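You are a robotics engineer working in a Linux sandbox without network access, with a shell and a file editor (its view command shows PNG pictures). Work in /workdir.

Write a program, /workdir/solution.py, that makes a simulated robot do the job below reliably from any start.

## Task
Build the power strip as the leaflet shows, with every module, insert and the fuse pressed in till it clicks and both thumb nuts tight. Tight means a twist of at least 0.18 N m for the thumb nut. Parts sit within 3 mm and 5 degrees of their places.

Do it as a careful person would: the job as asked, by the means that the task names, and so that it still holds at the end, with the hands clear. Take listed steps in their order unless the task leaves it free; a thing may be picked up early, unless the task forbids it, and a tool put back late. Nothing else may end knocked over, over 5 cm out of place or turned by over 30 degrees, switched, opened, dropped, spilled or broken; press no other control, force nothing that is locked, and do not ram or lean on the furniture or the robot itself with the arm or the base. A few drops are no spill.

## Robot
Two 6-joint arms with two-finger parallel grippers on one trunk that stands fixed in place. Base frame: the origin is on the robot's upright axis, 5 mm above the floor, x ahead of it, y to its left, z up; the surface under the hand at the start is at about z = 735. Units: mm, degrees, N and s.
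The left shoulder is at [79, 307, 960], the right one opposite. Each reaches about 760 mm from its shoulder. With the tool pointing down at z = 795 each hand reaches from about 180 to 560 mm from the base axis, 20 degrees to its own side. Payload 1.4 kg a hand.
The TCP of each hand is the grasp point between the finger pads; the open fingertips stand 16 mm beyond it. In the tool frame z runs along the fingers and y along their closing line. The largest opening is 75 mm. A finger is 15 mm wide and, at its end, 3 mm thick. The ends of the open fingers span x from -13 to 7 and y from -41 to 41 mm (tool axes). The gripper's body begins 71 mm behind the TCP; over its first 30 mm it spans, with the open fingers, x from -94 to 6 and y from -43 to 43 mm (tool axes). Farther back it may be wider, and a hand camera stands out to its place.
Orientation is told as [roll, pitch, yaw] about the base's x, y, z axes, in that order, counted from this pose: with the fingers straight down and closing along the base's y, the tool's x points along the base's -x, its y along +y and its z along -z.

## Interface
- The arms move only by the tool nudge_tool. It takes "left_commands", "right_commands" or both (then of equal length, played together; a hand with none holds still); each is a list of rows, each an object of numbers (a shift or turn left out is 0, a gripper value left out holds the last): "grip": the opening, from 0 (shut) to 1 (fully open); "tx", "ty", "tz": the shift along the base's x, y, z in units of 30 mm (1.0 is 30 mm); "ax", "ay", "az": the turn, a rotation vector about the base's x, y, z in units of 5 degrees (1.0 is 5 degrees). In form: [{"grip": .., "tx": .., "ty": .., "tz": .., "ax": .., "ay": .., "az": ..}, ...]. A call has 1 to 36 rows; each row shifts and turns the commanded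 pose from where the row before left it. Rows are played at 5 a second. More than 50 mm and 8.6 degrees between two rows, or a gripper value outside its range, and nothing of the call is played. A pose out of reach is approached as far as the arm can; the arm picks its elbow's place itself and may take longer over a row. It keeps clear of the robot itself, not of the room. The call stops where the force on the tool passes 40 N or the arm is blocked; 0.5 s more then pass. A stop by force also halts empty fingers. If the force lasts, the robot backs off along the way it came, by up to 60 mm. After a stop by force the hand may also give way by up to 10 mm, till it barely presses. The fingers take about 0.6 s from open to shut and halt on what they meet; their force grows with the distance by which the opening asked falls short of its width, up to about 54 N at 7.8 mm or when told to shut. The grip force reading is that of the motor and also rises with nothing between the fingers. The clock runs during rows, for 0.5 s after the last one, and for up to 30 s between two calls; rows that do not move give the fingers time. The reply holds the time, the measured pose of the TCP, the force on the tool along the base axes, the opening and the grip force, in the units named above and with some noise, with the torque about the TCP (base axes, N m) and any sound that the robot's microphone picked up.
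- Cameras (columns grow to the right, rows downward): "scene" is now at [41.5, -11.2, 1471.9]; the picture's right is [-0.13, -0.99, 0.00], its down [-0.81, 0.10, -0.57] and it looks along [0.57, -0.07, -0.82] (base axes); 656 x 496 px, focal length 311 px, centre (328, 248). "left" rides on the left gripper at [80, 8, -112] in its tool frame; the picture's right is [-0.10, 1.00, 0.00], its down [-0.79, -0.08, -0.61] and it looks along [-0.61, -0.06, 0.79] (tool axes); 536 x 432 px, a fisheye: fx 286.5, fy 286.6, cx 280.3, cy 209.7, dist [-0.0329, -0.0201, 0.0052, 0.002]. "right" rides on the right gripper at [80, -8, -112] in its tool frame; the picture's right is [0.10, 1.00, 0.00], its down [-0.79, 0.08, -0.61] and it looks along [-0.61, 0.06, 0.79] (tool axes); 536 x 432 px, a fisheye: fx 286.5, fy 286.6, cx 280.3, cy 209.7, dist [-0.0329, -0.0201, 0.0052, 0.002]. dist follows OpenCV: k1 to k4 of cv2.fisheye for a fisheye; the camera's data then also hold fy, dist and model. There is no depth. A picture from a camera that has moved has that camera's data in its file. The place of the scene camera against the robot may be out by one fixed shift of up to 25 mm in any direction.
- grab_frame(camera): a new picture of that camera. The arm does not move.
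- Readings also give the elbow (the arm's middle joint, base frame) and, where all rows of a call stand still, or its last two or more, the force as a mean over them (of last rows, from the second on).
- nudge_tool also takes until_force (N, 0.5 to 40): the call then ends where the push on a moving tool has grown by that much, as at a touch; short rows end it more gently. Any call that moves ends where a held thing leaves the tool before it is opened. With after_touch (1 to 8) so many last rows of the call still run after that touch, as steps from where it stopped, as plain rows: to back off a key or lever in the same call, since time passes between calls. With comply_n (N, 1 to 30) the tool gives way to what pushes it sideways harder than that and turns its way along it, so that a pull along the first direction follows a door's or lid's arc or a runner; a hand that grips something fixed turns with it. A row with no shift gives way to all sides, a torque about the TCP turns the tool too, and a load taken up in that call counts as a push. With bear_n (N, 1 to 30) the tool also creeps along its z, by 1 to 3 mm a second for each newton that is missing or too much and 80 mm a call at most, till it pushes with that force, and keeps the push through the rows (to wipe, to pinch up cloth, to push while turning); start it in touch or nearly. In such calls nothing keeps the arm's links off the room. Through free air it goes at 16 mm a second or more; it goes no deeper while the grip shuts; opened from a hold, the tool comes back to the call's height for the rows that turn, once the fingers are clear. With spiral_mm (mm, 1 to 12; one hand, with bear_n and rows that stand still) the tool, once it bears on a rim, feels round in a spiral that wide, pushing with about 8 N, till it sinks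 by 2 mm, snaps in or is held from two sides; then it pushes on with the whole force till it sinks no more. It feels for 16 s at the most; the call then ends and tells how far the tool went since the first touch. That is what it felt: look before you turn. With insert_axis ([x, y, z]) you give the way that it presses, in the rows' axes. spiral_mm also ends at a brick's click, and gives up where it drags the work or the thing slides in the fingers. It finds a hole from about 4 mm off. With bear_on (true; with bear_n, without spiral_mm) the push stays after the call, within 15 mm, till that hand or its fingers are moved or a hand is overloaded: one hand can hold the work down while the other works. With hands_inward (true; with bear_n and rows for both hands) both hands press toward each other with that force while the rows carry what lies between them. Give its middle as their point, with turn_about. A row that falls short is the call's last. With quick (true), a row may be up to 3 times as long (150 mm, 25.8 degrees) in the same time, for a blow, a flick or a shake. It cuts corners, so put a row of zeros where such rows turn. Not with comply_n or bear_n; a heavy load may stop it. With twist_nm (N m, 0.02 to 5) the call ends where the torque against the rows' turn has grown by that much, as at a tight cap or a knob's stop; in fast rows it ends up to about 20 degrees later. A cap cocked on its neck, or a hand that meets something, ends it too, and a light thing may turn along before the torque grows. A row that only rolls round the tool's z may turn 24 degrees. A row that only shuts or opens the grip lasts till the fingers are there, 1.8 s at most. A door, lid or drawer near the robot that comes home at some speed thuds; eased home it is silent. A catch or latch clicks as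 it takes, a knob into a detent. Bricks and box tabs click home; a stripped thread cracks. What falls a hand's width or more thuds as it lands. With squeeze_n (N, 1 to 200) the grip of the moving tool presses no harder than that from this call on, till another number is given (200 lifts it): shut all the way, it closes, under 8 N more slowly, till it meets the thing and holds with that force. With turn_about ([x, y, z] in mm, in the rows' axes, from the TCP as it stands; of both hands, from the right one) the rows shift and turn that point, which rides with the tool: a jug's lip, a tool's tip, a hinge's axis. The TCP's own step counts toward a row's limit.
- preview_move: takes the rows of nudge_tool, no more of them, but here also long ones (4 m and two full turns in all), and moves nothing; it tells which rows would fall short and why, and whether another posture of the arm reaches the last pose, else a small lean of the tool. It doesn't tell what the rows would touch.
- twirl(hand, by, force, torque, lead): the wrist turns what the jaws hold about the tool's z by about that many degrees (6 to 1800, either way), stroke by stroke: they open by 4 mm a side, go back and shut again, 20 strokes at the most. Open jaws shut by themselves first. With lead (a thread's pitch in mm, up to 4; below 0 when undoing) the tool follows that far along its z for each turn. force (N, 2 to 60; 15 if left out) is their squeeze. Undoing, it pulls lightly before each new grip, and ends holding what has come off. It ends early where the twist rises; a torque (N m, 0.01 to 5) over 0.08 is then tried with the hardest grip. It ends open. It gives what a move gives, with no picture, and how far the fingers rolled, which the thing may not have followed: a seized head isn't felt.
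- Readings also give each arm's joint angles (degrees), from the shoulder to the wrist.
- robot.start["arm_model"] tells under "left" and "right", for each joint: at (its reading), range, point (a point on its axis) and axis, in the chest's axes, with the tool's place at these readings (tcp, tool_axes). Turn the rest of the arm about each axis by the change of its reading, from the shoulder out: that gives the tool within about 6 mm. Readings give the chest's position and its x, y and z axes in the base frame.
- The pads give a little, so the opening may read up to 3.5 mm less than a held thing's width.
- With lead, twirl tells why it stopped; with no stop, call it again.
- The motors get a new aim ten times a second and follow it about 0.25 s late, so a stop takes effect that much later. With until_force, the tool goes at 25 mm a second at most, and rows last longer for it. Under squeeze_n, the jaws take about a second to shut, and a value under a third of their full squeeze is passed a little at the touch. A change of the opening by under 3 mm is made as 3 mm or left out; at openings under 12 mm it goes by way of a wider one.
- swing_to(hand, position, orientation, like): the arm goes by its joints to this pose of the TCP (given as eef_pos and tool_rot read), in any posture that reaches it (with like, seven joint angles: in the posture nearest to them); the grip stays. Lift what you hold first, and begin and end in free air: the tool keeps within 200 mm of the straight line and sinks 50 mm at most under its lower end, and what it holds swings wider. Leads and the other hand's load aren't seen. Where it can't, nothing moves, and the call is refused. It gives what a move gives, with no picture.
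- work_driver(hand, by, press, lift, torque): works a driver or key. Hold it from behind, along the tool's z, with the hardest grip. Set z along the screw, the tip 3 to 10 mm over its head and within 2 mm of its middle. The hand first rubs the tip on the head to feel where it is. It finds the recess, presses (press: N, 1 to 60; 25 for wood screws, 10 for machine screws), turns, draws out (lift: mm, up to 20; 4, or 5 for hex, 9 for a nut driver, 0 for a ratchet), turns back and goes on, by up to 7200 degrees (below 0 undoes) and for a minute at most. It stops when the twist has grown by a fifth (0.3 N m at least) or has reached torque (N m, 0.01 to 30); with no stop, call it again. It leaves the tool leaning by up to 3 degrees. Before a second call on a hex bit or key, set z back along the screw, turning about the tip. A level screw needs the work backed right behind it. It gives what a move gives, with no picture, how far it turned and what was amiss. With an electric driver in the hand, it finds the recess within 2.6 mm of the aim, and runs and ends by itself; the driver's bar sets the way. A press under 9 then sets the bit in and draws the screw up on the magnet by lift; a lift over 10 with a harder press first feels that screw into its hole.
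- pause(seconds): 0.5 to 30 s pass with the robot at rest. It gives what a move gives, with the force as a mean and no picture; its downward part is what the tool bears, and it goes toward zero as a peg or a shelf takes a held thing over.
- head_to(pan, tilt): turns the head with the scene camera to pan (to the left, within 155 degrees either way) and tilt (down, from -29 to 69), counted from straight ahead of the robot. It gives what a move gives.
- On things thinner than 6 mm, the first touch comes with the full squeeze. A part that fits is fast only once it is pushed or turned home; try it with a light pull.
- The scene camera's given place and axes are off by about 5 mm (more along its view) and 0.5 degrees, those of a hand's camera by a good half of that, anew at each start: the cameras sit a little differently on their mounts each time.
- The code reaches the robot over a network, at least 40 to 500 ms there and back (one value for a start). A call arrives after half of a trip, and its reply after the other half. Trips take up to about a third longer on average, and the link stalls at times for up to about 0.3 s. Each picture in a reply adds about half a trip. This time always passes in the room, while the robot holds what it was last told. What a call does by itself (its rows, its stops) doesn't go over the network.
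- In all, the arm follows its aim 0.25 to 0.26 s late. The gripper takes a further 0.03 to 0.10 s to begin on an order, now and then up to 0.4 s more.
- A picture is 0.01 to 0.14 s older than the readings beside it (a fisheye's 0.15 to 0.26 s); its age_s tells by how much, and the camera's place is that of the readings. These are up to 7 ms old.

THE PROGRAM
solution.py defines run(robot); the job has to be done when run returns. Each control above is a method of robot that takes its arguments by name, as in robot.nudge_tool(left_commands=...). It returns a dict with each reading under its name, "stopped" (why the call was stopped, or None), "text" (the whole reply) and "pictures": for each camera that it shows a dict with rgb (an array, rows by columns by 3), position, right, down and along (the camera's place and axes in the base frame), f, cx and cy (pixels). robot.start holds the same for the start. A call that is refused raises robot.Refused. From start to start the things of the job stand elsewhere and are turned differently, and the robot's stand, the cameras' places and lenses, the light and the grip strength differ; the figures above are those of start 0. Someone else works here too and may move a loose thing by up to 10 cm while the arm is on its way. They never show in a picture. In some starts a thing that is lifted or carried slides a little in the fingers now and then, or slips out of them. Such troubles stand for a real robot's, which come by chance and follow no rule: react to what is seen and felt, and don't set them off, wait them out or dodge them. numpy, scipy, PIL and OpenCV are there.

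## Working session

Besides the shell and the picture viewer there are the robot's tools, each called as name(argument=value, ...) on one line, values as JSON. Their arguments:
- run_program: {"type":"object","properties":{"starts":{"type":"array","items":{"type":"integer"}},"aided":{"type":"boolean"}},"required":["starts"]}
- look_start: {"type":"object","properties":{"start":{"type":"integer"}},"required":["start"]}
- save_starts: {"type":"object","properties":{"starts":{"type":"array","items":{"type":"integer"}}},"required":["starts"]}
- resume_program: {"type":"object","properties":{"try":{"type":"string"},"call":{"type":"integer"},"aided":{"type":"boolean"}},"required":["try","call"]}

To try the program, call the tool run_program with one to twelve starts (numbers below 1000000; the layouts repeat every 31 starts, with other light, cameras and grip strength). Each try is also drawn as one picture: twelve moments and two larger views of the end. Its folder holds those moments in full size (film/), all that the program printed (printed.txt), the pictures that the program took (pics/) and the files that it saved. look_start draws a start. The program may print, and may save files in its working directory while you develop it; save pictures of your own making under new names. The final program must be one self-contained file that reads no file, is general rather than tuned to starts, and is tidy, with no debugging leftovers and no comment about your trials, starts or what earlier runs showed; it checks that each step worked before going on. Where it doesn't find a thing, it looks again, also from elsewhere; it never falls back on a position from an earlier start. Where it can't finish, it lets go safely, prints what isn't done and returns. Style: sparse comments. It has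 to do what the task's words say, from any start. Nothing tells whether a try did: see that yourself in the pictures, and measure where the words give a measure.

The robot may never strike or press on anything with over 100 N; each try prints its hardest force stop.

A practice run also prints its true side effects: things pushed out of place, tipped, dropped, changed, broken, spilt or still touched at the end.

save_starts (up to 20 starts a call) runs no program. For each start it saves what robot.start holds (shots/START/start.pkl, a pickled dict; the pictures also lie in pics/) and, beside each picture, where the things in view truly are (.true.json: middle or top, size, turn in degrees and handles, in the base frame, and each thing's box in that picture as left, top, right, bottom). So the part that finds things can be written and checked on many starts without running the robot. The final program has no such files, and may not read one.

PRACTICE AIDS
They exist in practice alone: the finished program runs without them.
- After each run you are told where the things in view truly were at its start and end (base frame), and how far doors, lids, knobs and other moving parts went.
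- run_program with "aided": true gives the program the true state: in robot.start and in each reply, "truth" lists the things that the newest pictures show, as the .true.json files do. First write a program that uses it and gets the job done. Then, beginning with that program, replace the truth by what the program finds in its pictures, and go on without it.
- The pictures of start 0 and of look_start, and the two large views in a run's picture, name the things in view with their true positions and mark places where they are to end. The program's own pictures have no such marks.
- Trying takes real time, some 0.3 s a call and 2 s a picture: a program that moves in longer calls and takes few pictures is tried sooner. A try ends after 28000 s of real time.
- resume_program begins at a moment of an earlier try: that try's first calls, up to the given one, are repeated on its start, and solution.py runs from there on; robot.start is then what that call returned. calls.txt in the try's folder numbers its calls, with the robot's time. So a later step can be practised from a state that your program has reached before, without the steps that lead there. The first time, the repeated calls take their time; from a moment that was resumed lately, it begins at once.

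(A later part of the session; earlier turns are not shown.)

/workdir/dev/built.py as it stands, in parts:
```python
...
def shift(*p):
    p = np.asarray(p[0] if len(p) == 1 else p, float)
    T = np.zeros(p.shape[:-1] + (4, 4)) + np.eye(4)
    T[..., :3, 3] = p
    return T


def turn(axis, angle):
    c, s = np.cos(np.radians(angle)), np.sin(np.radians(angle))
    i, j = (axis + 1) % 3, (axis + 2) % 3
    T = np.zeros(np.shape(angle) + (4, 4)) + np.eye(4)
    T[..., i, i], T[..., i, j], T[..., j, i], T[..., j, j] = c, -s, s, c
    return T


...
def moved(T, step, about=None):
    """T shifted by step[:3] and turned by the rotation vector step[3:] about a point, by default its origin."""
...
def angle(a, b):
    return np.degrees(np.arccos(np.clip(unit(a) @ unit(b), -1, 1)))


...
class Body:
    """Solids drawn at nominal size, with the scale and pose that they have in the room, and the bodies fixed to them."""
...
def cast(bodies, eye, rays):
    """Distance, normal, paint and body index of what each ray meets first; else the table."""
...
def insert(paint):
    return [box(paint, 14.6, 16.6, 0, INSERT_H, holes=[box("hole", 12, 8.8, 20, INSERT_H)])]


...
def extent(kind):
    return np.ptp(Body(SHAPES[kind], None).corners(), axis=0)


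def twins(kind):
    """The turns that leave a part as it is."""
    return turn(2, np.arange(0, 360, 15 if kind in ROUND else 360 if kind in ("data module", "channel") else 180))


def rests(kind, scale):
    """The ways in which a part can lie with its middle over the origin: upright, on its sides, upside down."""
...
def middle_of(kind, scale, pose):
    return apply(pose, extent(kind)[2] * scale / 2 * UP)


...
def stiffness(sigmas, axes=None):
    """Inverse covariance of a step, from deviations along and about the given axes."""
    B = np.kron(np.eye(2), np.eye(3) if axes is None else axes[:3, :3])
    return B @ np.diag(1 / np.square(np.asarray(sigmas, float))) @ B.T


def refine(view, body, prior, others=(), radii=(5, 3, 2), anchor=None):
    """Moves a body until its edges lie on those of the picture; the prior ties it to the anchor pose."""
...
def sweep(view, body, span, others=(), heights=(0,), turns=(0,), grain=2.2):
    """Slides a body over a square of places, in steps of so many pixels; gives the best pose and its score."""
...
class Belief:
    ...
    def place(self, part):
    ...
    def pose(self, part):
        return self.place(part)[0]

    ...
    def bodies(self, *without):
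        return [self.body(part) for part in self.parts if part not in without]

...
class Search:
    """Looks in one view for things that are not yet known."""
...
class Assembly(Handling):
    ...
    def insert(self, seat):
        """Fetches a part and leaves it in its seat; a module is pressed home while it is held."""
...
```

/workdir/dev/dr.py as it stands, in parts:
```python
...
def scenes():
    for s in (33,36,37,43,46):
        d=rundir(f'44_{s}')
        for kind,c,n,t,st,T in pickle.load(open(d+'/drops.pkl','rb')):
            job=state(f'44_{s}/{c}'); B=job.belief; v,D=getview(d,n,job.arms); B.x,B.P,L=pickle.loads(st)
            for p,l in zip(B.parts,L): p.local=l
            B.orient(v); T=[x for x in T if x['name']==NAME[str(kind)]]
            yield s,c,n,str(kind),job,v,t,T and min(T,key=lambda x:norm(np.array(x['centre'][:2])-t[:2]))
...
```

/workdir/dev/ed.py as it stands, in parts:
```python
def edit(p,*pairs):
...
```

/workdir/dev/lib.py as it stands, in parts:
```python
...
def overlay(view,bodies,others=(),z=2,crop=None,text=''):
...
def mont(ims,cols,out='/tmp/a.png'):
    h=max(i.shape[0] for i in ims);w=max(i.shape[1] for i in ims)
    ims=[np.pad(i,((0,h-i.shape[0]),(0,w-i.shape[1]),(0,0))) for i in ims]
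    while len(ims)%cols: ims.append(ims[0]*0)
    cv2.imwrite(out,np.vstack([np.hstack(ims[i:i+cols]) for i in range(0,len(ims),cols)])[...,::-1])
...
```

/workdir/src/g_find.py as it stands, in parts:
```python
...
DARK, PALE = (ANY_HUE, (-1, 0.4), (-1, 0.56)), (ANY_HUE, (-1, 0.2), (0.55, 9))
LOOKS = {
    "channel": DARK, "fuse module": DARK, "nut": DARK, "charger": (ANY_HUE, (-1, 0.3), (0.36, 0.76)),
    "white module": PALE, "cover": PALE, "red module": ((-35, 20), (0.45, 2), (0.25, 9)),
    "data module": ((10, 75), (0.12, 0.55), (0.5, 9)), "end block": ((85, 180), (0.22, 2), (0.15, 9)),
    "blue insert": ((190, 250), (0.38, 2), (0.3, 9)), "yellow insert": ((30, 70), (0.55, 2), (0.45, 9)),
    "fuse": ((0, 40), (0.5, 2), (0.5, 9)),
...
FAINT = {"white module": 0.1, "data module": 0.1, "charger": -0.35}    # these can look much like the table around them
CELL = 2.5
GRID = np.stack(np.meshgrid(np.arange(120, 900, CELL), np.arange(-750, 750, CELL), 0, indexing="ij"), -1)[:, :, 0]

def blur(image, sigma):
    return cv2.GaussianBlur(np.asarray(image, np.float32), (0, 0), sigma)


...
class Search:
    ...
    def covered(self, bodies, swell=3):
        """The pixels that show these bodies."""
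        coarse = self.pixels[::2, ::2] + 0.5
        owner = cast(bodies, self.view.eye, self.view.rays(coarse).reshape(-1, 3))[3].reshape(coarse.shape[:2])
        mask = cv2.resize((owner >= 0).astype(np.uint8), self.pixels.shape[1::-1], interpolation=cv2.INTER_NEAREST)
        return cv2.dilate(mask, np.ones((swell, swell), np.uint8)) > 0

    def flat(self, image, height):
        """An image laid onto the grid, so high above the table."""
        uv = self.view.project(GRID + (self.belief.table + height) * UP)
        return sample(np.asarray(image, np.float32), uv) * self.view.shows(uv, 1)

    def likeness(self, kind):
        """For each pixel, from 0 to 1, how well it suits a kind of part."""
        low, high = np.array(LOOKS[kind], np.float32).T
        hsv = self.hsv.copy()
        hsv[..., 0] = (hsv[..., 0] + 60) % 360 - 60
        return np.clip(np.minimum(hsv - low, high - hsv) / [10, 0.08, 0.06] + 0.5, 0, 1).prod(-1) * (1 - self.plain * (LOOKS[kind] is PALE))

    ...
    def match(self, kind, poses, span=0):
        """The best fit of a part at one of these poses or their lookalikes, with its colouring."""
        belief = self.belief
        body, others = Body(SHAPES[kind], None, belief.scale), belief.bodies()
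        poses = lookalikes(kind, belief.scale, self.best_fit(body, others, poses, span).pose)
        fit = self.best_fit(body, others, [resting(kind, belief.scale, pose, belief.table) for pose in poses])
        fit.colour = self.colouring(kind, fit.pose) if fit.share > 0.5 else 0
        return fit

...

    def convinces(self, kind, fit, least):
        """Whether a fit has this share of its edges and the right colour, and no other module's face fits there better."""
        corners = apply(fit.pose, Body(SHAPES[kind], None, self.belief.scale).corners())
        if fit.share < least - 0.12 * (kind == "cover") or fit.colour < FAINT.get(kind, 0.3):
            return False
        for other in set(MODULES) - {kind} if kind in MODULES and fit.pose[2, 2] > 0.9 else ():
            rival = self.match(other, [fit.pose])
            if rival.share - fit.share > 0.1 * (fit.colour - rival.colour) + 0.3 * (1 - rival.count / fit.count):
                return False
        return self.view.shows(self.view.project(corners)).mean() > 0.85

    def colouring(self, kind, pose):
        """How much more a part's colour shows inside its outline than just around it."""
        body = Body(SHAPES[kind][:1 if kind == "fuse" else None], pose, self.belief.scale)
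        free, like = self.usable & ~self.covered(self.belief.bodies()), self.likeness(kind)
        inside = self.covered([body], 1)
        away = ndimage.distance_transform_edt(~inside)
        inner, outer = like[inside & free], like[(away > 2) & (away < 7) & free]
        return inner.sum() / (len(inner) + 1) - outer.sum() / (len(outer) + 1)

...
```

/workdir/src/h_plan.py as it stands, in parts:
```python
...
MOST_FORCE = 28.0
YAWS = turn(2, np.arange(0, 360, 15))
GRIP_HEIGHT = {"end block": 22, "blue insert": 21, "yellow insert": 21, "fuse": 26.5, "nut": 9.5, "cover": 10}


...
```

```bash
cd /workdir && sed -n '/def put/,$p' src/f_belief.py; sed -n '/def relief/,/^$/p' src/i_rig.py; grep -n "^LYING" src/*.py; cat dev/lib.py | head -60
```

```text
    def put(self, part, carrier, pose, sigmas):
        """Starts a part's estimate afresh at a pose in the room; the doubts are along the carrier's axes."""
        if part.slots is None:
            part.slots = self.add(sigmas)
        if part not in self.parts:
            self.parts.append(part)
        base, _, grows = self.base(carrier)
        part.carrier, part.local = carrier, inv(base) @ pose
        part.local[:3, 3] /= 1 + grows * (self.scale - 1)
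        self.P[part.slots], self.P[:, part.slots] = 0, 0
        self.P[part.slots, part.slots] = np.diag(np.square(sigmas))

    def forget(self, part):
        self.parts = [each for each in self.parts if each is not part]

    def age(self, arm):
        """What the arm's model leaves unexplained changes as the arm moves on, most of all when it is stretched."""
        slots, kept = self.slots[arm]["drift"], np.exp(-np.sqrt(np.abs(arm.q - self.postures[arm]).max() / 60))
        gain, bend = self.error(arm, arm.q)[1][:2]
        stretch = np.clip((np.abs(bend) + 5 * norm(gain[:, :3], axis=1)).max() / FLAWS["cap"][0] - 0.8, 0, 1)
        self.x[slots] *= kept
        self.P[slots] *= kept
        self.P[:, slots] *= kept
        self.P[slots, slots] += np.diag(FLAWS["drift"][1] + stretch * np.array([5, 5, 1.5, 0, 0, 0.4])) ** 2 * (1 - kept ** 2)
        self.postures[arm] = arm.q

    def orient(self, view):
        """Brings a view's pose up to date and gives its derivatives."""
        view.pose, J = self.camera(view)
        view.screens = [self.body(Part("fingers", np.eye(4), view.arm))] if view.arm else []
        return J

    def expect(self, view, part):
        """The derivatives of where a part seems to be in a view."""
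        Jc, (pose, J) = self.orient(view), self.place(part)
        H = J - carried(Jc, view.eye, pose[:3, 3])
        if part.kind == "fingers":
            view.screens = []
        if part.kind not in UNSCALED:
            H[:3, self.slots["scale"]] -= (pose[:3, 3] - view.eye)[:, None] / self.scale
        return H

    def measure(self, view, part, least, doubts=()):
        """Fits a part where it is expected and, if this share of its edges is there, learns from the fit.

        Unless it fits well, the doubts are added, and stay if they make it fit clearly better."""
        H, (body, others), best = self.expect(view, part), self.assembly(part), None
        ray = np.r_[body.pose[:3, 3] - view.eye, 0, 0, 0] * 0.3 / np.ptp(body.bounds(), axis=0).max()    # sizes are a little off
        plenty, fewest = (0.86, 150) if part.kind == "channel" else (least + 0.1, 15)
        for factor, handicap in ((0, 0), (1, 0.05), (4, 0.08)):
            P = self.P.copy()
            for slots, sigmas in doubts:
                P[slots, slots] += np.diag(sigmas) ** 2 * factor ** 2
            S = H @ P @ H.T + np.diag([0.05] * 3 + [0.02] * 3) ** 2 + np.outer(ray, ray)
            fit = locate(view, body, S, others)
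            step = offset(body.pose, fit.pose)
            score = fit.share - handicap - (step @ np.linalg.solve(S, step) > 40)
            if not best or score > best[0]:
                best = score, fit, P, S, step
            if score > plenty or not doubts or fit.expected < fewest:
                break
        score, fit, P, S, step = best
        fit.good = score >= least
        if fit.good:
            link = P @ H.T
            self.x += link @ np.linalg.solve(S, step)
            P -= link @ np.linalg.solve(np.eye(6) + fit.info @ S, fit.info) @ link.T
            self.P = (P + P.T) / 2
            for each in self.parts:
                each.local, self.x[each.slots] = moved(each.local, self.x[each.slots]), 0
        return fit

    def anchor(self, view, channel, least=0.66):
        """Learns from the channel, even if it has been shoved or the arm is far off. Each part on it blurs the fit."""
        doubts = [(self.slots[view.arm][name], factor * np.array(FLAWS[name][1]))
                  for name, factor in (("zeros", 0.05), ("base", 0.12), ("drift", 4))]
        least -= 0.01 * sum(part.carrier is channel for part in self.parts)
        return self.measure(view, channel, least, [*doubts, (channel.slots, [2, 2, 0, 0, 0, 0.7])])

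    def verify(self, view, part):
        """Learns from a part, even if it has slid a little."""
        lying = [(part.slots, LYING), (self.slots[view.arm]["drift"], [0.7, 0.7, 1.5, 0, 0, 0])]
        return self.measure(view, part, 0.62, {view.arm: [(part.slots, SLIDE)], None: lying}.get(part.carrier, ()))

    def review(self, view, part):
        """Lays a part on the table another way round if it then fits better; gives by how much the best way wins."""
        self.orient(view)
        (body, others), prior = self.assembly(part), stiffness([3, 3, 1, 0.3, 0.3, 2])
        fits = [refine(view, body.at(resting(part.kind, self.scale, pose, self.table)), prior, others, (4, 2))
                for pose in lookalikes(part.kind, self.scale, body.pose, part.unsure)]
        *_, second, best = sorted([Fit(None, 99), *fits], key=lambda fit: fit.merit)
        if best.merit > fits[0].merit + 2 + 0.03 * min(best.expected, 120) and best.share > 0.6:
            self.put(part, None, resting(part.kind, self.scale, best.pose, self.table), LYING)
            self.measure(view, part, 0.6)
        return best.merit - second.merit


    def relief(self, *without):
        lumps = []
        for part in self.belief.parts:
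            body = self.belief.body(part)
            if part.kind == "leaflet":
                lumps += [apply(body.pose, [(x, y + up, z) for x in (-215, 215) for up, z in ((0, 5), (40, -40))])
                          for y in range(0, 320, 15)]
            elif part not in without and part.carrier not in self.arms:
                lumps += [apply(body.pose, solid.corners * body.scale) for solid in body.solids]
        return Relief(self.belief.table, self.ground, lumps)

src/f_belief.py:16:LYING = np.array([3, 3, 0.02, 0.02, 0.02, 3])  # and on the table
import glob,pickle,sys,time
def load(upto='z'):
    src=''.join(open(f).read() for f in sorted(glob.glob('/workdir/src/*.py')) if f.split('/')[-1][0]<=upto)
    import os; t='/tmp/_sol%d'%os.getpid(); open(t,'w').write(src); os.replace(t,'/tmp/_sol.py'); sys.path.insert(0,'/tmp')
load()
from _sol import *
np.set_printoptions(precision=2,suppress=True,linewidth=160)
def overlay(view,bodies,others=(),z=2,crop=None,text=''):
    im=cv2.resize((255*(view.rgb/255.)**0.7).astype('uint8'),None,fx=z,fy=z,interpolation=cv2.INTER_CUBIC)
    U=[]
    for b in bodies:
        o=Outline(view,b,[x for x in bodies if x is not b]+list(others))
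        if len(o.points)==0: continue
        uv,ac,gap,cl=o.match(view,b.pose,2); U.append(uv)
        for p,g,c in zip(uv,gap/o.slack*.9,cl):
            cv2.circle(im,tuple(np.round(((p+.5)*z-.5)*16).astype(int)),14,(0,255,0) if c>.3 and abs(g)<.9 else (255,0,0),-1,cv2.LINE_AA,4)
    if isinstance(crop,int):
        c=(U[0].min(0)+U[0].max(0))/2 if U else view.centre; h,w=view.rgb.shape[:2]
        x0=int(np.clip(c[0]-crop/2,0,w-crop));y0=int(np.clip(c[1]-crop/2,0,h-crop)); crop=(x0,y0,x0+crop,y0+crop)
    if crop: im=im[int(crop[1]*z):int(crop[1]*z)+int((crop[3]-crop[1])*z),int(crop[0]*z):int(crop[0]*z)+int((crop[2]-crop[0])*z)]
    if view.dist is not None: im=im[::-1,::-1]
    im=im.copy(); cv2.putText(im,text,(3,14),0,.45,(255,255,0),1)
    return im
def mont(ims,cols,out='/tmp/a.png'):
    h=max(i.shape[0] for i in ims);w=max(i.shape[1] for i in ims)
    ims=[np.pad(i,((0,h-i.shape[0]),(0,w-i.shape[1]),(0,0))) for i in ims]
    while len(ims)%cols: ims.append(ims[0]*0)
    cv2.imwrite(out,np.vstack([np.hstack(ims[i:i+cols]) for i in range(0,len(ims),cols)])[...,::-1])
def toolpose(l,h):
    T=shift(l[h+'_eef_pos']); T[:3,:3]=Rotation.from_euler('xyz',l[h+'_tool_rot'],degrees=True).as_matrix()@np.diag([-1.,1,-1]); return T
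def oldlog(n):
    L=pickle.load(open(glob.glob(f'/workdir/runs/{n:03d}_*/log.pkl')[0],'rb')); return L[0] if isinstance(L,tuple) else L
def rundir(r): r=str(r); return glob.glob(f'/workdir/runs/{int(r.split("_")[0]):03d}_start{r.split("_")[1] if "_" in r else "*"}')[0]
def getview(d,n,arms):
    D=pickle.load(open(f'{d}/v/{n}.pkl','rb')); D['pic']['rgb']=cv2.imdecode(D['pic']['rgb'],1); a=None
    if D['pic']['arm']: nm,q,aim=D['pic']['arm']; a=arms[nm=='right']; a.q,a.aim,a.gap=q,aim,D['gap']
    return View(D['pic'],a),D
def views(d): return sorted(int(f.split('/')[-1][:-4]) for f in glob.glob(d+'/v/*.pkl'))
def fresh(d):
    class R: start=pickle.load(open(d+'/start.pkl','rb'))
    return Rig(R)
def logview(run,n,arms=None):
    D=pickle.load(open(f'{rundir(run)}/v/{n}.pkl','rb')); D['pic']['rgb']=cv2.imdecode(D['pic']['rgb'],1); v=View(D['pic']); bs=[]
    if D['ms']:
        k,P,S,v.pose,tool,others=D['ms'][-1]; v.screens=[Body(finger_solids(D['gap']),tool)] if D['gap'] is not None else []; v.tool=tool
        for k,P in [(k,P)]+others:
            if k in SHAPES: bs.append(Body(SHAPES[k],P,1 if k in UNSCALED else S)); bs[-1].kind=k
    return v,bs
def state(name):
    import _sol,types
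    m=types.ModuleType('built'); m.__dict__.update(_sol.__dict__); sys.modules['built']=m
    r,c=name.split('/'); return pickle.load(open(f'{rundir(r)}/c{c}.pkl','rb'))[0]
```

```bash
cd /workdir && export OMP_NUM_THREADS=1 && cat > dev/rm.py <<'E'
import sys; sys.path.insert(0,'/workdir/dev')
from dr import *
def rummage(self, kind, place, keep=14):
    belief, view = self.belief, self.view
    body, others = Body(SHAPES[kind], None, belief.scale), belief.bodies()
    centre = shift(0, 0, extent(kind)[2] * belief.scale / 2)
    leans = [np.eye(4), *YAWS[::4] @ turn(1, 26) @ YAWS[::4].transpose(0,2,1)]
    poses = [shift(*place[:2], belief.table + 12 + (rest @ centre)[2, 3]) @ lean @ turn(2, yaw) @ shift(-(rest @ centre)[:3, 3]) @ rest
             for rest in rests(kind, belief.scale) for lean in leans
             for yaw in range(0, 180 if kind not in ROUND else 360 if abs(rest[2, 2]) < 0.9 else 1, 15)]
    swept = sorted((sweep(view, body.at(pose), 34) for pose in poses), key=lambda found: -found[1])
    prior = stiffness([8, 8, 8, 15, 15, 15])
    fits = [refine(view, body.at(pose), prior, ()) for pose, _ in swept[:keep]]
    return fits
if __name__=='__main__':
    ims=[]
    for i,(s,c,n,kind,job,v,t,T) in enumerate(scenes()):
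        if i%3!=int(sys.argv[1]) or not T: continue
        B=job.belief; t0=time.time(); S=Search(B,v); fits=rummage(S,kind,t); k=np.argmax([f.merit for f in fits]); f=fits[k]
        print(s,n,kind,'rank',k,'share %.2f n %.0f'%(f.share,f.count),'err',np.round(middle_of(kind,B.scale,f.pose)-T['centre']),'tilt',round(angle(f.pose[:3,2],UP)),T['tilt'],'h',round(T['centre'][2]-B.table),'from trace',round(norm(np.array(T['centre'][:2])-t[:2])),'%.0fs'%(time.time()-t0),flush=True)
        ims.append(overlay(v,[Body(SHAPES[kind],f.pose,B.scale)],z=2,crop=150,text=f'{s}/{n} {kind} {f.share:.2f}'))
    mont(ims,6,'/tmp/a%s.png'%sys.argv[1])
E
(python3 dev/rm.py 0 > /tmp/o0 2>&1 &) ; python3 dev/rm.py 1; sleep 5; cat /tmp/o0
```

```text
33 96 data module rank 4 share 0.85 n 57 err [  7.   2. -10.] tilt 151 30 h 38 from trace 18 9s
33 121 white module rank 8 share 0.83 n 67 err [-3. -3. -4.] tilt 96 11 h 37 from trace 11 8s
33 143 fuse module rank 4 share 0.57 n 63 err [ 4.  0. 12.] tilt 93 39 h 30 from trace 22 8s
33 171 blue insert rank 12 share 0.67 n 39 err [  5. -17.  11.] tilt 88 90 h 15 from trace 45 4s
36 93 fuse module rank 0 share 0.79 n 107 err [28. 31.  2.] tilt 80 0 h 35 from trace 10 7s
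36 118 white module rank 8 share 0.90 n 128 err [10. -2. -2.] tilt 24 24 h 32 from trace 5 8s
36 142 data module rank 7 share 0.75 n 55 err [ -0. -40.   0.] tilt 160 40 h 25 from trace 15 8s
36 164 nut rank 10 share 0.78 n 34 err [22. 20.  2.] tilt 90 0 h 25 from trace 11 2s
37 93 charger rank 5 share 0.60 n 39 err [ 64. -94.  17.] tilt 98 90 h 22 from trace 96 7s
37 119 end block rank 12 share 0.62 n 55 err [53.  9. 17.] tilt 80 180 h 14 from trace 47 3s
37 140 white module rank 10 share 0.71 n 36 err [-1. -0.  3.] tilt 122 38 h 25 from trace 15 8s
37 164 nut rank 7 share 0.82 n 39 err [4. 0. 4.] tilt 29 152 h 16 from trace 31 1s
43 137 white module rank 7 share 0.67 n 28 err [ 4. -2. -7.] tilt 149 12 h 39 from trace 7 8s
43 160 data module rank 13 share 0.62 n 42 err [  56. -365.  751.] tilt 107 90 h -715 from trace 394 9s
43 184 nut rank 12 share 0.81 n 35 err [-39.  -1.  -5.] tilt 85 158 h 29 from trace 35 2s
46 101 data module rank 4 share 0.93 n 44 err [ 7. -1.  4.] tilt 86 13 h 36 from trace 5 9s
46 127 fuse module rank 11 share 0.52 n 82 err [-8. 35. -6.] tilt 26 28 h 37 from trace 13 8s
46 149 white module rank 6 share 0.72 n 50 err [10. -1.  4.] tilt 90 40 h 29 from trace 23 9s
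46 179 fuse rank 1 share 0.82 n 37 err [ 3. -2.  4.] tilt 87 81 h 16 from trace 40 2s
33 94 data module rank 12 share 0.84 n 56 err [  7.   5. -12.] tilt 151 30 h 38 from trace 18 9s
33 119 white module rank 5 share 0.75 n 42 err [ 9. -2. -4.] tilt 113 11 h 37 from trace 11 8s
33 141 fuse module rank 5 share 0.85 n 150 err [ 6.  2. -3.] tilt 37 39 h 30 from trace 22 8s
33 168 blue insert rank 3 share 0.75 n 39 err [3. 0. 9.] tilt 110 90 h 15 from trace 45 4s
36 91 fuse module rank 3 share 0.72 n 89 err [24. 29.  0.] tilt 105 0 h 35 from trace 10 7s
36 115 white module rank 10 share 0.77 n 41 err [23. 36. -2.] tilt 107 24 h 32 from trace 5 7s
36 139 data module rank 2 share 0.74 n 37 err [11.  2. -0.] tilt 154 40 h 25 from trace 15 8s
36 162 nut rank 12 share 0.74 n 32 err [24. 29.  2.] tilt 89 0 h 25 from trace 11 2s
37 91 charger rank 7 share 0.78 n 51 err [ 70. -90.  18.] tilt 88 90 h 22 from trace 96 7s
37 117 end block rank 3 share 0.79 n 71 err [65. 50. 14.] tilt 85 180 h 14 from trace 47 3s
37 138 white module rank 12 share 0.93 n 45 err [ 1.  1. -3.] tilt 147 38 h 25 from trace 15 8s
37 162 nut rank 3 share 0.84 n 36 err [ 1. -0.  3.] tilt 22 152 h 16 from trace 31 1s
43 135 white module rank 4 share 0.89 n 22 err [ 2.  1. -2.] tilt 92 12 h 39 from trace 7 8s
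43 158 data module rank 13 share 0.72 n 58 err [ 122. -399.  763.] tilt 93 90 h -715 from trace 394 9s
43 181 nut rank 6 share 0.83 n 38 err [-45. -19.   0.] tilt 90 158 h 29 from trace 35 2s
46 98 data module rank 11 share 0.76 n 67 err [-2. -2. -6.] tilt 155 13 h 36 from trace 5 8s
46 125 fuse module rank 0 share 0.63 n 86 err [ 1. -3. -4.] tilt 27 28 h 37 from trace 13 8s
46 147 white module rank 11 share 0.62 n 51 err [5. 0. 3.] tilt 156 40 h 29 from trace 23 9s
46 177 fuse rank 7 share 0.82 n 33 err [ 2. -1.  1.] tilt 79 81 h 16 from trace 40 2s
```

```bash
cd /workdir && export OMP_NUM_THREADS=1 && cat > dev/rm.py <<'E'
import sys; sys.path.insert(0,'/workdir/dev')
from dr import *
def rummage(self, kind, place, keep=30):
    belief, view = self.belief, self.view
    body, others = Body(SHAPES[kind], None, belief.scale), belief.bodies()
    centre = shift(0, 0, extent(kind)[2] * belief.scale / 2)
    leans = [np.eye(4), *YAWS[::4] @ turn(1, 18) @ YAWS[::4].transpose(0,2,1), *YAWS[::2] @ turn(1, 36) @ YAWS[::2].transpose(0,2,1)]
    poses = [shift(*place[:2], belief.table + 12 + (rest @ centre)[2, 3]) @ lean @ turn(2, yaw) @ shift(-(rest @ centre)[:3, 3]) @ rest
             for rest in rests(kind, belief.scale)[:1 if kind in MODULES else None] for lean in leans
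             for yaw in range(0, 360//len(twins(kind)) if kind not in ROUND else 360 if abs(rest[2, 2]) < 0.9 else 1, 12)]
    swept = sorted((sweep(view, body.at(pose), 34) for pose in poses), key=lambda found: -found[1])
    prior = stiffness([8, 8, 8, 15, 15, 15])
    fits = [refine(view, body.at(pose), prior, ()) for pose, _ in swept[:keep]]
    for hop in np.random.default_rng(0).normal(0, [1.5,1.5,3,5,5,4], (20, 6)):
        fits.append(refine(view, body.at(moved(max(fits, key=lambda fit: fit.merit).pose, hop)), prior))
    return fits
if __name__=='__main__':
    ims=[]
    for i,(s,c,n,kind,job,v,t,T) in enumerate(scenes()):
        if i%3!=int(sys.argv[1]) or not T: continue
        B=job.belief; t0=time.time(); S=Search(B,v); fits=rummage(S,kind,t); k=np.argmax([f.merit for f in fits]); f=fits[k]
        print(s,n,kind,'rank',k,'share %.2f n %.0f'%(f.share,f.count),'err',np.round(middle_of(kind,B.scale,f.pose)-T['centre']),'tilt',round(angle(f.pose[:3,2],UP)),T['tilt'],'h',round(T['centre'][2]-B.table),'from trace',round(norm(np.array(T['centre'][:2])-t[:2])),'%.0fs'%(time.time()-t0),flush=True)
        ims.append(overlay(v,[Body(SHAPES[kind],f.pose,B.scale)],z=2,crop=130,text=f'{s}/{n} {kind} {f.share:.2f}'))
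    mont(ims,5,'/tmp/a%s.png'%sys.argv[1])
E
(python3 dev/rm.py 0 > /tmp/o0 2>&1 &) ; python3 dev/rm.py 1; sleep 8; cat /tmp/o0
```

```text
33 96 data module rank 46 share 0.97 n 159 err [5. 2. 0.] tilt 30 30 h 38 from trace 18 13s
33 121 white module rank 48 share 0.96 n 140 err [ 5.  0. -2.] tilt 11 11 h 37 from trace 11 7s
33 143 fuse module rank 39 share 0.71 n 106 err [ 6.  1. -2.] tilt 39 39 h 30 from trace 22 6s
33 171 blue insert rank 49 share 0.76 n 51 err [ 4. -1. 17.] tilt 64 90 h 15 from trace 45 13s
36 93 fuse module rank 30 share 0.70 n 121 err [26. 27.  4.] tilt 33 0 h 35 from trace 10 5s
36 118 white module rank 49 share 0.92 n 131 err [10. -2. -1.] tilt 23 24 h 32 from trace 5 6s
36 142 data module rank 31 share 0.91 n 119 err [10.  1. -1.] tilt 40 40 h 25 from trace 15 11s
36 164 nut rank 30 share 0.86 n 50 err [25. 28.  6.] tilt 86 0 h 25 from trace 11 4s
37 93 charger rank 49 share 0.57 n 44 err [ 75. -69.   3.] tilt 25 90 h 22 from trace 96 5s
37 119 end block rank 46 share 0.77 n 83 err [58. 44.  8.] tilt 100 180 h 14 from trace 47 11s
37 140 white module rank 35 share 0.93 n 97 err [ 1.  0. -3.] tilt 38 38 h 25 from trace 15 6s
37 164 nut rank 22 share 0.84 n 43 err [ 3. -1. 11.] tilt 47 152 h 16 from trace 31 5s
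43 137 white module rank 48 share 0.98 n 137 err [ 4.  0. -3.] tilt 11 12 h 39 from trace 7 7s
43 160 data module rank 35 share 0.35 n 42 err [ 115. -418.  745.] tilt 19 90 h -715 from trace 394 12s
43 184 nut rank 47 share 0.77 n 50 err [-43. -19.  11.] tilt 90 158 h 29 from trace 35 5s
46 101 data module rank 17 share 0.98 n 130 err [ 2. -1. -3.] tilt 14 13 h 36 from trace 5 12s
46 127 fuse module rank 47 share 0.62 n 90 err [ 1. -2. -4.] tilt 29 28 h 37 from trace 13 6s
46 149 white module rank 2 share 0.97 n 105 err [-1. -3. -3.] tilt 39 40 h 29 from trace 23 7s
46 179 fuse rank 13 share 0.82 n 39 err [ 3. -2.  2.] tilt 86 81 h 16 from trace 40 5s
33 94 data module rank 24 share 0.98 n 165 err [ 6.  2. -1.] tilt 30 30 h 38 from trace 18 13s
33 119 white module rank 8 share 0.90 n 124 err [ 5.  0. -1.] tilt 12 11 h 37 from trace 11 7s
33 141 fuse module rank 37 share 0.92 n 171 err [ 6.  2. -4.] tilt 40 39 h 30 from trace 22 6s
33 168 blue insert rank 36 share 0.69 n 52 err [  5. -13.  11.] tilt 92 90 h 15 from trace 45 13s
36 91 fuse module rank 49 share 0.60 n 101 err [23. 22.  6.] tilt 42 0 h 35 from trace 10 5s
36 115 white module rank 48 share 0.96 n 135 err [10. -2. -2.] tilt 23 24 h 32 from trace 5 6s
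36 139 data module rank 46 share 0.96 n 107 err [10.  1. -3.] tilt 40 40 h 25 from trace 15 11s
36 162 nut rank 38 share 0.82 n 46 err [  7. -30.   4.] tilt 85 0 h 25 from trace 11 4s
37 91 charger rank 46 share 0.59 n 59 err [ 68. -73.  -0.] tilt 46 90 h 22 from trace 96 5s
37 117 end block rank 9 share 0.81 n 90 err [64. 44. 15.] tilt 85 180 h 14 from trace 47 10s
37 138 white module rank 31 share 0.94 n 108 err [ 0.  1. -2.] tilt 38 38 h 25 from trace 15 6s
37 162 nut rank 30 share 0.84 n 36 err [ 1. -0.  4.] tilt 23 152 h 16 from trace 31 5s
43 135 white module rank 40 share 0.94 n 136 err [ 3. -0. -2.] tilt 12 12 h 39 from trace 7 7s
43 158 data module rank 38 share 0.36 n 44 err [ 123. -408.  748.] tilt 4 90 h -715 from trace 394 12s
43 181 nut rank 43 share 0.87 n 54 err [-44. -17.   9.] tilt 86 158 h 29 from trace 35 5s
46 98 data module rank 21 share 0.99 n 127 err [ 3.  0. -2.] tilt 15 13 h 36 from trace 5 12s
46 125 fuse module rank 3 share 0.62 n 99 err [ 1. -3. -3.] tilt 27 28 h 37 from trace 13 6s
46 147 white module rank 46 share 0.88 n 99 err [-1. -3. -3.] tilt 40 40 h 29 from trace 23 7s
46 177 fuse rank 47 share 0.87 n 35 err [ 2. -1. -2.] tilt 79 81 h 16 from trace 40 5s
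```

View /tmp/a0.png

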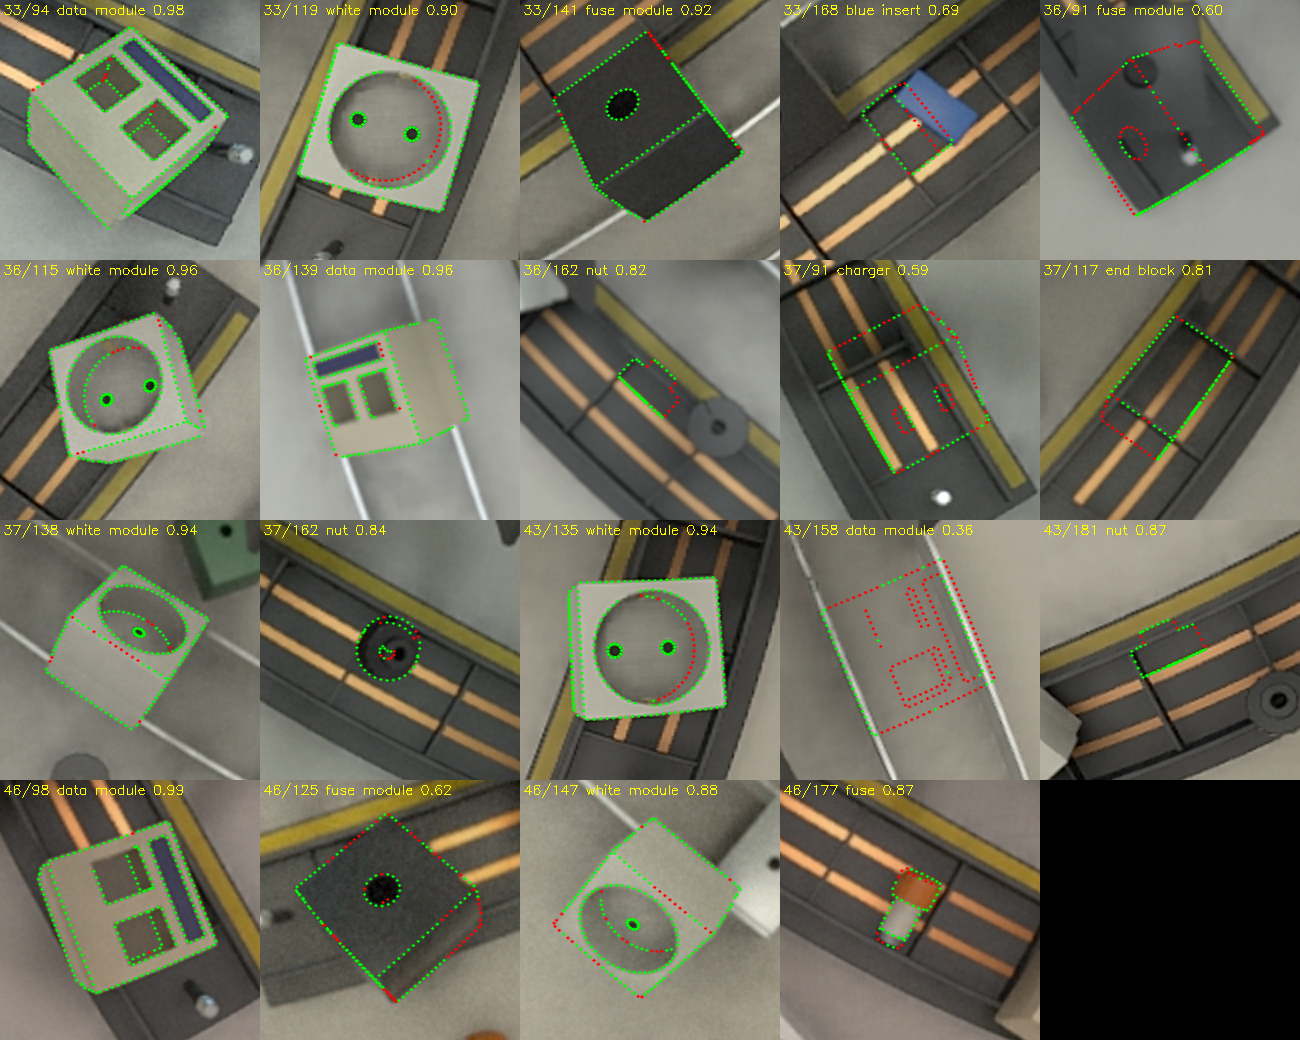

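```bash
cd /workdir && export OMP_NUM_THREADS=1 && sed -n 1,40p src/f_belief.py | grep -n -A12 "^class Part\|^SLIDE" ; grep -n -B1 -A22 "def cast" src/b_shapes.py; grep -n -A16 "def settle\|def run_up" src/i_rig.py; cat dev/ed.py; sed -n '/def bodies/,/def put/p' src/f_belief.py
```

```text
15:SLIDE = np.array([2, 0.1, 2, 0.3, 4, 0.3])     # the ways in which a part can move between the fingers
16-LYING = np.array([3, 3, 0.02, 0.02, 0.02, 3])  # and on the table
17-
18-
19-@dataclass(eq=False)
20:class Part:
21-    kind: str
22-    local: np.ndarray = None    # pose on its carrier
23-    carrier: object = None      # an arm, another part, or None for the table
24-    slots: slice = None
25-    unsure: bool = False        # it may lie the other way round
26-
27-
28-class Belief:
29-    """Estimates the arms' flaws, the cameras' mounts, the table's height, the kit's scale and the parts' poses."""
30-
31-    def __init__(self, start, arms):
32-        self.x, self.P, self.parts = np.zeros(0), np.zeros((0, 0)), []
126-
127:def cast(bodies, eye, rays):
128-    """Distance, normal, paint and body index of what each ray meets first; else the table."""
129-    n = len(rays)
130-    depth, normal, paint, owner = np.full(n, np.inf), np.tile(UP, (n, 1)), np.zeros(n, int), np.full(n, -1)
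131-    for index, body in enumerate(piece for body in bodies for piece in (body, *body.riders)):
132-        origin, local = (eye - body.pose[:3, 3]) @ body.pose[:3, :3] / body.scale, rays @ body.pose[:3, :3]
133-        for solid in body.solids:
134-            to = solid.middle - origin
135-            near = np.flatnonzero(to @ to - np.maximum(local @ to, 0) ** 2 < solid.radius ** 2)
136-            if len(near):
137-                t, faces, paints = solid.hit(origin, local[near])
138-                first = t * body.scale < depth[near]
139-                i = near[first]
140-                depth[i], paint[i], owner[i] = t[first] * body.scale, paints[first], index
141-                normal[i] = faces[first] @ body.pose[:3, :3].T
142-    return depth, normal, paint, owner
143-
144-
94:    def run_up(self, arm, tools):
95-        """Aims that lead along true tool poses, after three that set all the joints sliding, which makes them exact."""
96-        first, next_ = (self.belief.joints(arm, tool) for tool in tools[:5:4])
97-        run, lag = np.copysign([RUN_UP, drag(arm.side, first)], next_ - first)
98-        path = np.array([self.belief.joints(arm, tool, lag) for tool in tools]) + arm.bias
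99-        return np.r_[path[0] + [-run - lag, -run - lag, lag - run], path + lag]
100-
101-    def correct(self, arm, tool):
102-        """Learns to aim better from how the tool has missed a pose."""
103-        miss = self.belief.joints(arm, tool) - self.belief.joints(arm, self.tool(arm))
104-        arm.bias = arm.bias + miss * (0.35 if np.any(arm.bias) else 0.7)
105-
106:    def settle(self, arm, tool, tolerances, frame, tries, back=UP):
107-        """Comes down onto a pose, again till a frame on the tool is within these tolerances."""
108-        for _ in range(tries):
109-            if (np.abs(offset(self.tool(arm) @ frame, tool @ frame)) < tolerances).all():
110-                break
111-            arm.play(self.run_up(arm, shift(np.outer(range(16, -1, -4), back)) @ tool))
112-            self.correct(arm, tool)
113-
114-    def bear(self, arm, tools, point, forces):
115-        """Aims at one true tool pose after the other while it pushes at a point of the tool."""
116-        aims = [arm.aim]
117-        for tool, force in zip(tools, np.broadcast_to(forces, (len(tools), 3))):
118-            ahead = strain(arm.side, inverse(arm.side, tool), point, force)
119-            ahead += np.clip(3 * ahead, *np.outer([-1, 1], drag(arm.side, arm.q)))
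120-            aim = self.belief.joints(arm, tool, ahead) + ahead
121-            aims += list(np.linspace(aims[-1], aim, 3 + int(np.abs((aim - aims[-1]) / [1.5, 1.5, 1.5, 9, 9, 1.5]).max()))[1:])
122-        arm.play(aims[1:])
def edit(p,*pairs):
    p='/workdir/'+p; s=open(p).read()
    for a,b in zip(pairs[::2],pairs[1::2]):
        if isinstance(a,tuple):
            i=s.index(a[0]); j=s.index(a[1],i) if a[1] else len(s); s=s[:i]+b+s[j:]
        else:
            assert s.count(a)==1,(p,a,s.count(a)); s=s.replace(a,b)
    open(p,'w').write(s)
    def bodies(self, *without):
        return [self.body(part) for part in self.parts if part not in without]

    def assembly(self, part):
        """A part's body with all that it carries, and the bodies of everything else."""
        body, riders = self.body(part), [each for each in self.parts if each.carrier is part]
        body.riders = [self.body(each) for each in riders]
        return body, self.bodies(part, *riders)

    def put(self, part, carrier, pose, sigmas):
```

```bash
cd /workdir && export OMP_NUM_THREADS=1 && cp -r src /tmp/src_before_rummage && cat > /tmp/e.py <<'E'
import sys; sys.path.insert(0,'/workdir/dev')
from ed import edit
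edit('src/g_find.py',
'fit.colour = self.colouring(kind, fit.pose) if','fit.colour = self.colouring(kind, fit.pose, others) if',
'def colouring(self, kind, pose):','def colouring(self, kind, pose, others):',
'self.usable & ~self.covered(self.belief.bodies()), self.likeness(kind)','self.usable & ~self.covered(others), self.likeness(kind)',
'    def convinces(', '''    def rummage(self, kind, place):
        """The best fit of a part that has fallen near a place and may lie askew on other things."""
        belief, view, dark = self.belief, self.view, LOOKS[kind] is DARK
        body, fellows = Body(SHAPES[kind], None, belief.scale), [belief.body(part) for part in belief.parts if part.kind == kind]
        level = max(12, 200 - cast(belief.bodies(), np.r_[place[:2], belief.table + 200], -UP[None])[0][0])
        blobs = blur(self.flat(self.likeness(kind) * self.usable * ~self.covered(fellows), level + 10), 3)
        blobs = (blobs - ndimage.median_filter(blobs, 3) * 0) / (1 + (norm(GRID[..., :2] - place[:2], axis=-1) / 110) ** 4)
        spot = place[:2] if dark or kind in FAINT else GRID.reshape(-1, 3)[blobs.argmax(), :2]
        leans = [np.eye(4)] + [yaw @ turn(1, lean) @ yaw.T for lean in (18, 36) for yaw in YAWS[::72 // lean]]
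        poses = []
        for rest in rests(kind, belief.scale)[::9 if kind in MODULES else 1 + dark]:
            middle = middle_of(kind, belief.scale, rest)
            yaws = range(0, 360 // len(twins(kind)) if abs(rest[2, 2]) > 0.9 else 360 if kind in ROUND else 180, 15)
            poses += [pose for lean in leans
                      for pose in shift(*spot, belief.table + level + middle[2]) @ lean @ turn(2, yaws) @ shift(-middle) @ rest]
        swept = sorted((sweep(view, body.at(pose), 45 if dark else 32 if kind in MODULES else 14) for pose in poses), key=lambda found: -found[1])
        prior = stiffness(3 * LEANING)
        fit = max((refine(view, body.at(pose), prior, fellows) for pose, _ in swept[:30]), key=lambda fit: fit.merit)
        for hop in np.random.default_rng(0).normal(0, LEANING * 0.8, (20, 6)):
            fit = max(fit, refine(view, body.at(moved(fit.pose, hop)), prior, fellows), key=lambda fit: fit.merit)
        fit.colour = 1 if dark else self.colouring(kind, fit.pose, fellows)
        return fit

    def convinces(''',
'CELL = 2.5\n','YAWS = turn(2, np.arange(0, 360, 15))\nCELL = 2.5\n')
edit('src/h_plan.py','YAWS = turn(2, np.arange(0, 360, 15))\n','')
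edit('src/f_belief.py','# and on the table\n','# on the table\nLEANING = np.array([2, 2, 3, 5, 5, 5])         # and on other things\n')
E
python3 /tmp/e.py; cat > dev/rm.py <<'E'
import sys; sys.path.insert(0,'/workdir/dev')
from dr import *
ims=[]
for i,(s,c,n,kind,job,v,t,T) in enumerate(scenes()):
    if i%3!=int(sys.argv[1]) or not T or (len(sys.argv)>2 and not re.search(sys.argv[2],kind)): continue
    B=job.belief; t0=time.time(); S=Search(B,v); f=S.rummage(kind,t)
    print(s,n,kind,S.convinces(kind,f,0.75),'share %.2f n %.0f col %.2f'%(f.share,f.count,f.colour),'err',np.round(middle_of(kind,B.scale,f.pose)-T['centre']),'tilt',round(angle(f.pose[:3,2],UP)),T['tilt'],'h',round(T['centre'][2]-B.table),'from trace',round(norm(np.array(T['centre'][:2])-t[:2])),'%.0fs'%(time.time()-t0),flush=True)
    ims.append(overlay(v,[Body(SHAPES[kind],f.pose,B.scale)],z=2,crop=130,text=f'{s}/{n} {kind} {f.share:.2f}'))
mont(ims,5,'/tmp/a%s.png'%sys.argv[1])
E
(python3 dev/rm.py 0 > /tmp/o0 2>&1 &) ; python3 dev/rm.py 1; sleep 8; cat /tmp/o0
```

```text
33 96 data module True share 0.97 n 159 col 0.57 err [5. 2. 0.] tilt 30 30 h 38 from trace 18 9s
33 121 white module True share 0.96 n 138 col 0.49 err [ 5.  0. -2.] tilt 11 11 h 37 from trace 11 6s
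33 143 fuse module False share 0.71 n 106 col 1.00 err [ 6.  1. -2.] tilt 39 39 h 30 from trace 22 5s
33 171 blue insert False share 0.77 n 63 col 0.21 err [ 6. 10. 16.] tilt 93 90 h 15 from trace 45 5s
36 93 fuse module False share 0.69 n 111 col 1.00 err [19. 29. -6.] tilt 11 0 h 35 from trace 10 4s
36 118 white module True share 0.92 n 131 col 0.53 err [10. -2. -1.] tilt 23 24 h 32 from trace 5 5s
36 142 data module True share 0.94 n 112 col 0.80 err [10.  2. -2.] tilt 40 40 h 25 from trace 15 9s
36 164 nut False share 0.66 n 28 col 1.00 err [12.  0.  6.] tilt 10 0 h 25 from trace 11 1s
37 93 charger False share 0.57 n 46 col 0.07 err [ 74. -65.  12.] tilt 25 90 h 22 from trace 96 4s
37 119 end block True share 0.90 n 99 col 0.82 err [-1.  1.  2.] tilt 8 180 h 14 from trace 47 4s
37 140 white module False share 0.94 n 97 col 0.03 err [ 1.  0. -3.] tilt 39 38 h 25 from trace 15 5s
37 164 nut True share 0.87 n 42 col 1.00 err [1. 0. 5.] tilt 42 152 h 16 from trace 31 1s
43 137 white module True share 0.99 n 136 col 0.42 err [ 3.  0. -3.] tilt 11 12 h 39 from trace 7 6s
43 160 data module False share 0.36 n 56 col 0.00 err [ 120. -410.  743.] tilt 37 90 h -715 from trace 394 9s
43 184 nut False share 0.46 n 24 col 1.00 err [-33.  46.  -6.] tilt 32 158 h 29 from trace 35 1s
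46 101 data module True share 0.97 n 127 col 0.46 err [ 2. -1. -2.] tilt 14 13 h 36 from trace 5 9s
46 127 fuse module False share 0.66 n 116 col 1.00 err [ -7. -36.   2.] tilt 36 28 h 37 from trace 13 4s
46 149 white module False share 0.97 n 105 col 0.07 err [-1. -3. -3.] tilt 40 40 h 29 from trace 23 5s
46 179 fuse True share 0.93 n 39 col 0.95 err [ 2. -3.  5.] tilt 78 81 h 16 from trace 40 2s
33 94 data module True share 0.97 n 165 col 0.60 err [ 6.  2. -1.] tilt 30 30 h 38 from trace 18 9s
33 119 white module True share 0.90 n 124 col 0.55 err [ 5.  0. -1.] tilt 12 11 h 37 from trace 11 6s
33 141 fuse module True share 0.91 n 170 col 1.00 err [ 6.  2. -3.] tilt 40 39 h 30 from trace 22 4s
33 168 blue insert True share 0.83 n 52 col 0.83 err [ 4.  0. 11.] tilt 112 90 h 15 from trace 45 5s
36 91 fuse module False share 0.59 n 94 col 1.00 err [23. 24.  1.] tilt 31 0 h 35 from trace 10 4s
36 115 white module True share 0.97 n 135 col 0.63 err [10. -2. -2.] tilt 23 24 h 32 from trace 5 5s
36 139 data module True share 0.96 n 107 col 0.81 err [10.  1. -2.] tilt 40 40 h 25 from trace 15 9s
36 162 nut False share 0.58 n 22 col 1.00 err [11.  0.  8.] tilt 2 0 h 25 from trace 11 1s
37 91 charger False share 0.59 n 64 col 0.18 err [ 79. -57.  14.] tilt 25 90 h 22 from trace 96 4s
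37 117 end block True share 0.96 n 82 col 0.80 err [-0.  1. -5.] tilt 3 180 h 14 from trace 47 4s
37 138 white module False share 0.95 n 109 col -0.17 err [ 0.  1. -2.] tilt 38 38 h 25 from trace 15 5s
37 162 nut True share 0.84 n 45 col 1.00 err [ 3.  1. 13.] tilt 138 152 h 16 from trace 31 1s
43 135 white module True share 0.94 n 136 col 0.55 err [ 3. -0. -2.] tilt 12 12 h 39 from trace 7 6s
43 158 data module False share 0.35 n 33 col 0.00 err [  88. -356.  746.] tilt 5 90 h -715 from trace 394 9s
43 181 nut False share 0.48 n 21 col 1.00 err [  2. -12.  -8.] tilt 158 158 h 29 from trace 35 1s
46 98 data module True share 0.99 n 127 col 0.67 err [ 3.  0. -2.] tilt 14 13 h 36 from trace 5 9s
46 125 fuse module False share 0.65 n 105 col 1.00 err [ -7. -35.   3.] tilt 32 28 h 37 from trace 13 4s
46 147 white module False share 0.86 n 97 col 0.03 err [-1. -3. -2.] tilt 40 40 h 29 from trace 23 5s
46 177 fuse True share 0.76 n 36 col 0.70 err [ 3. -4. 29.] tilt 84 81 h 16 from trace 40 2s
```

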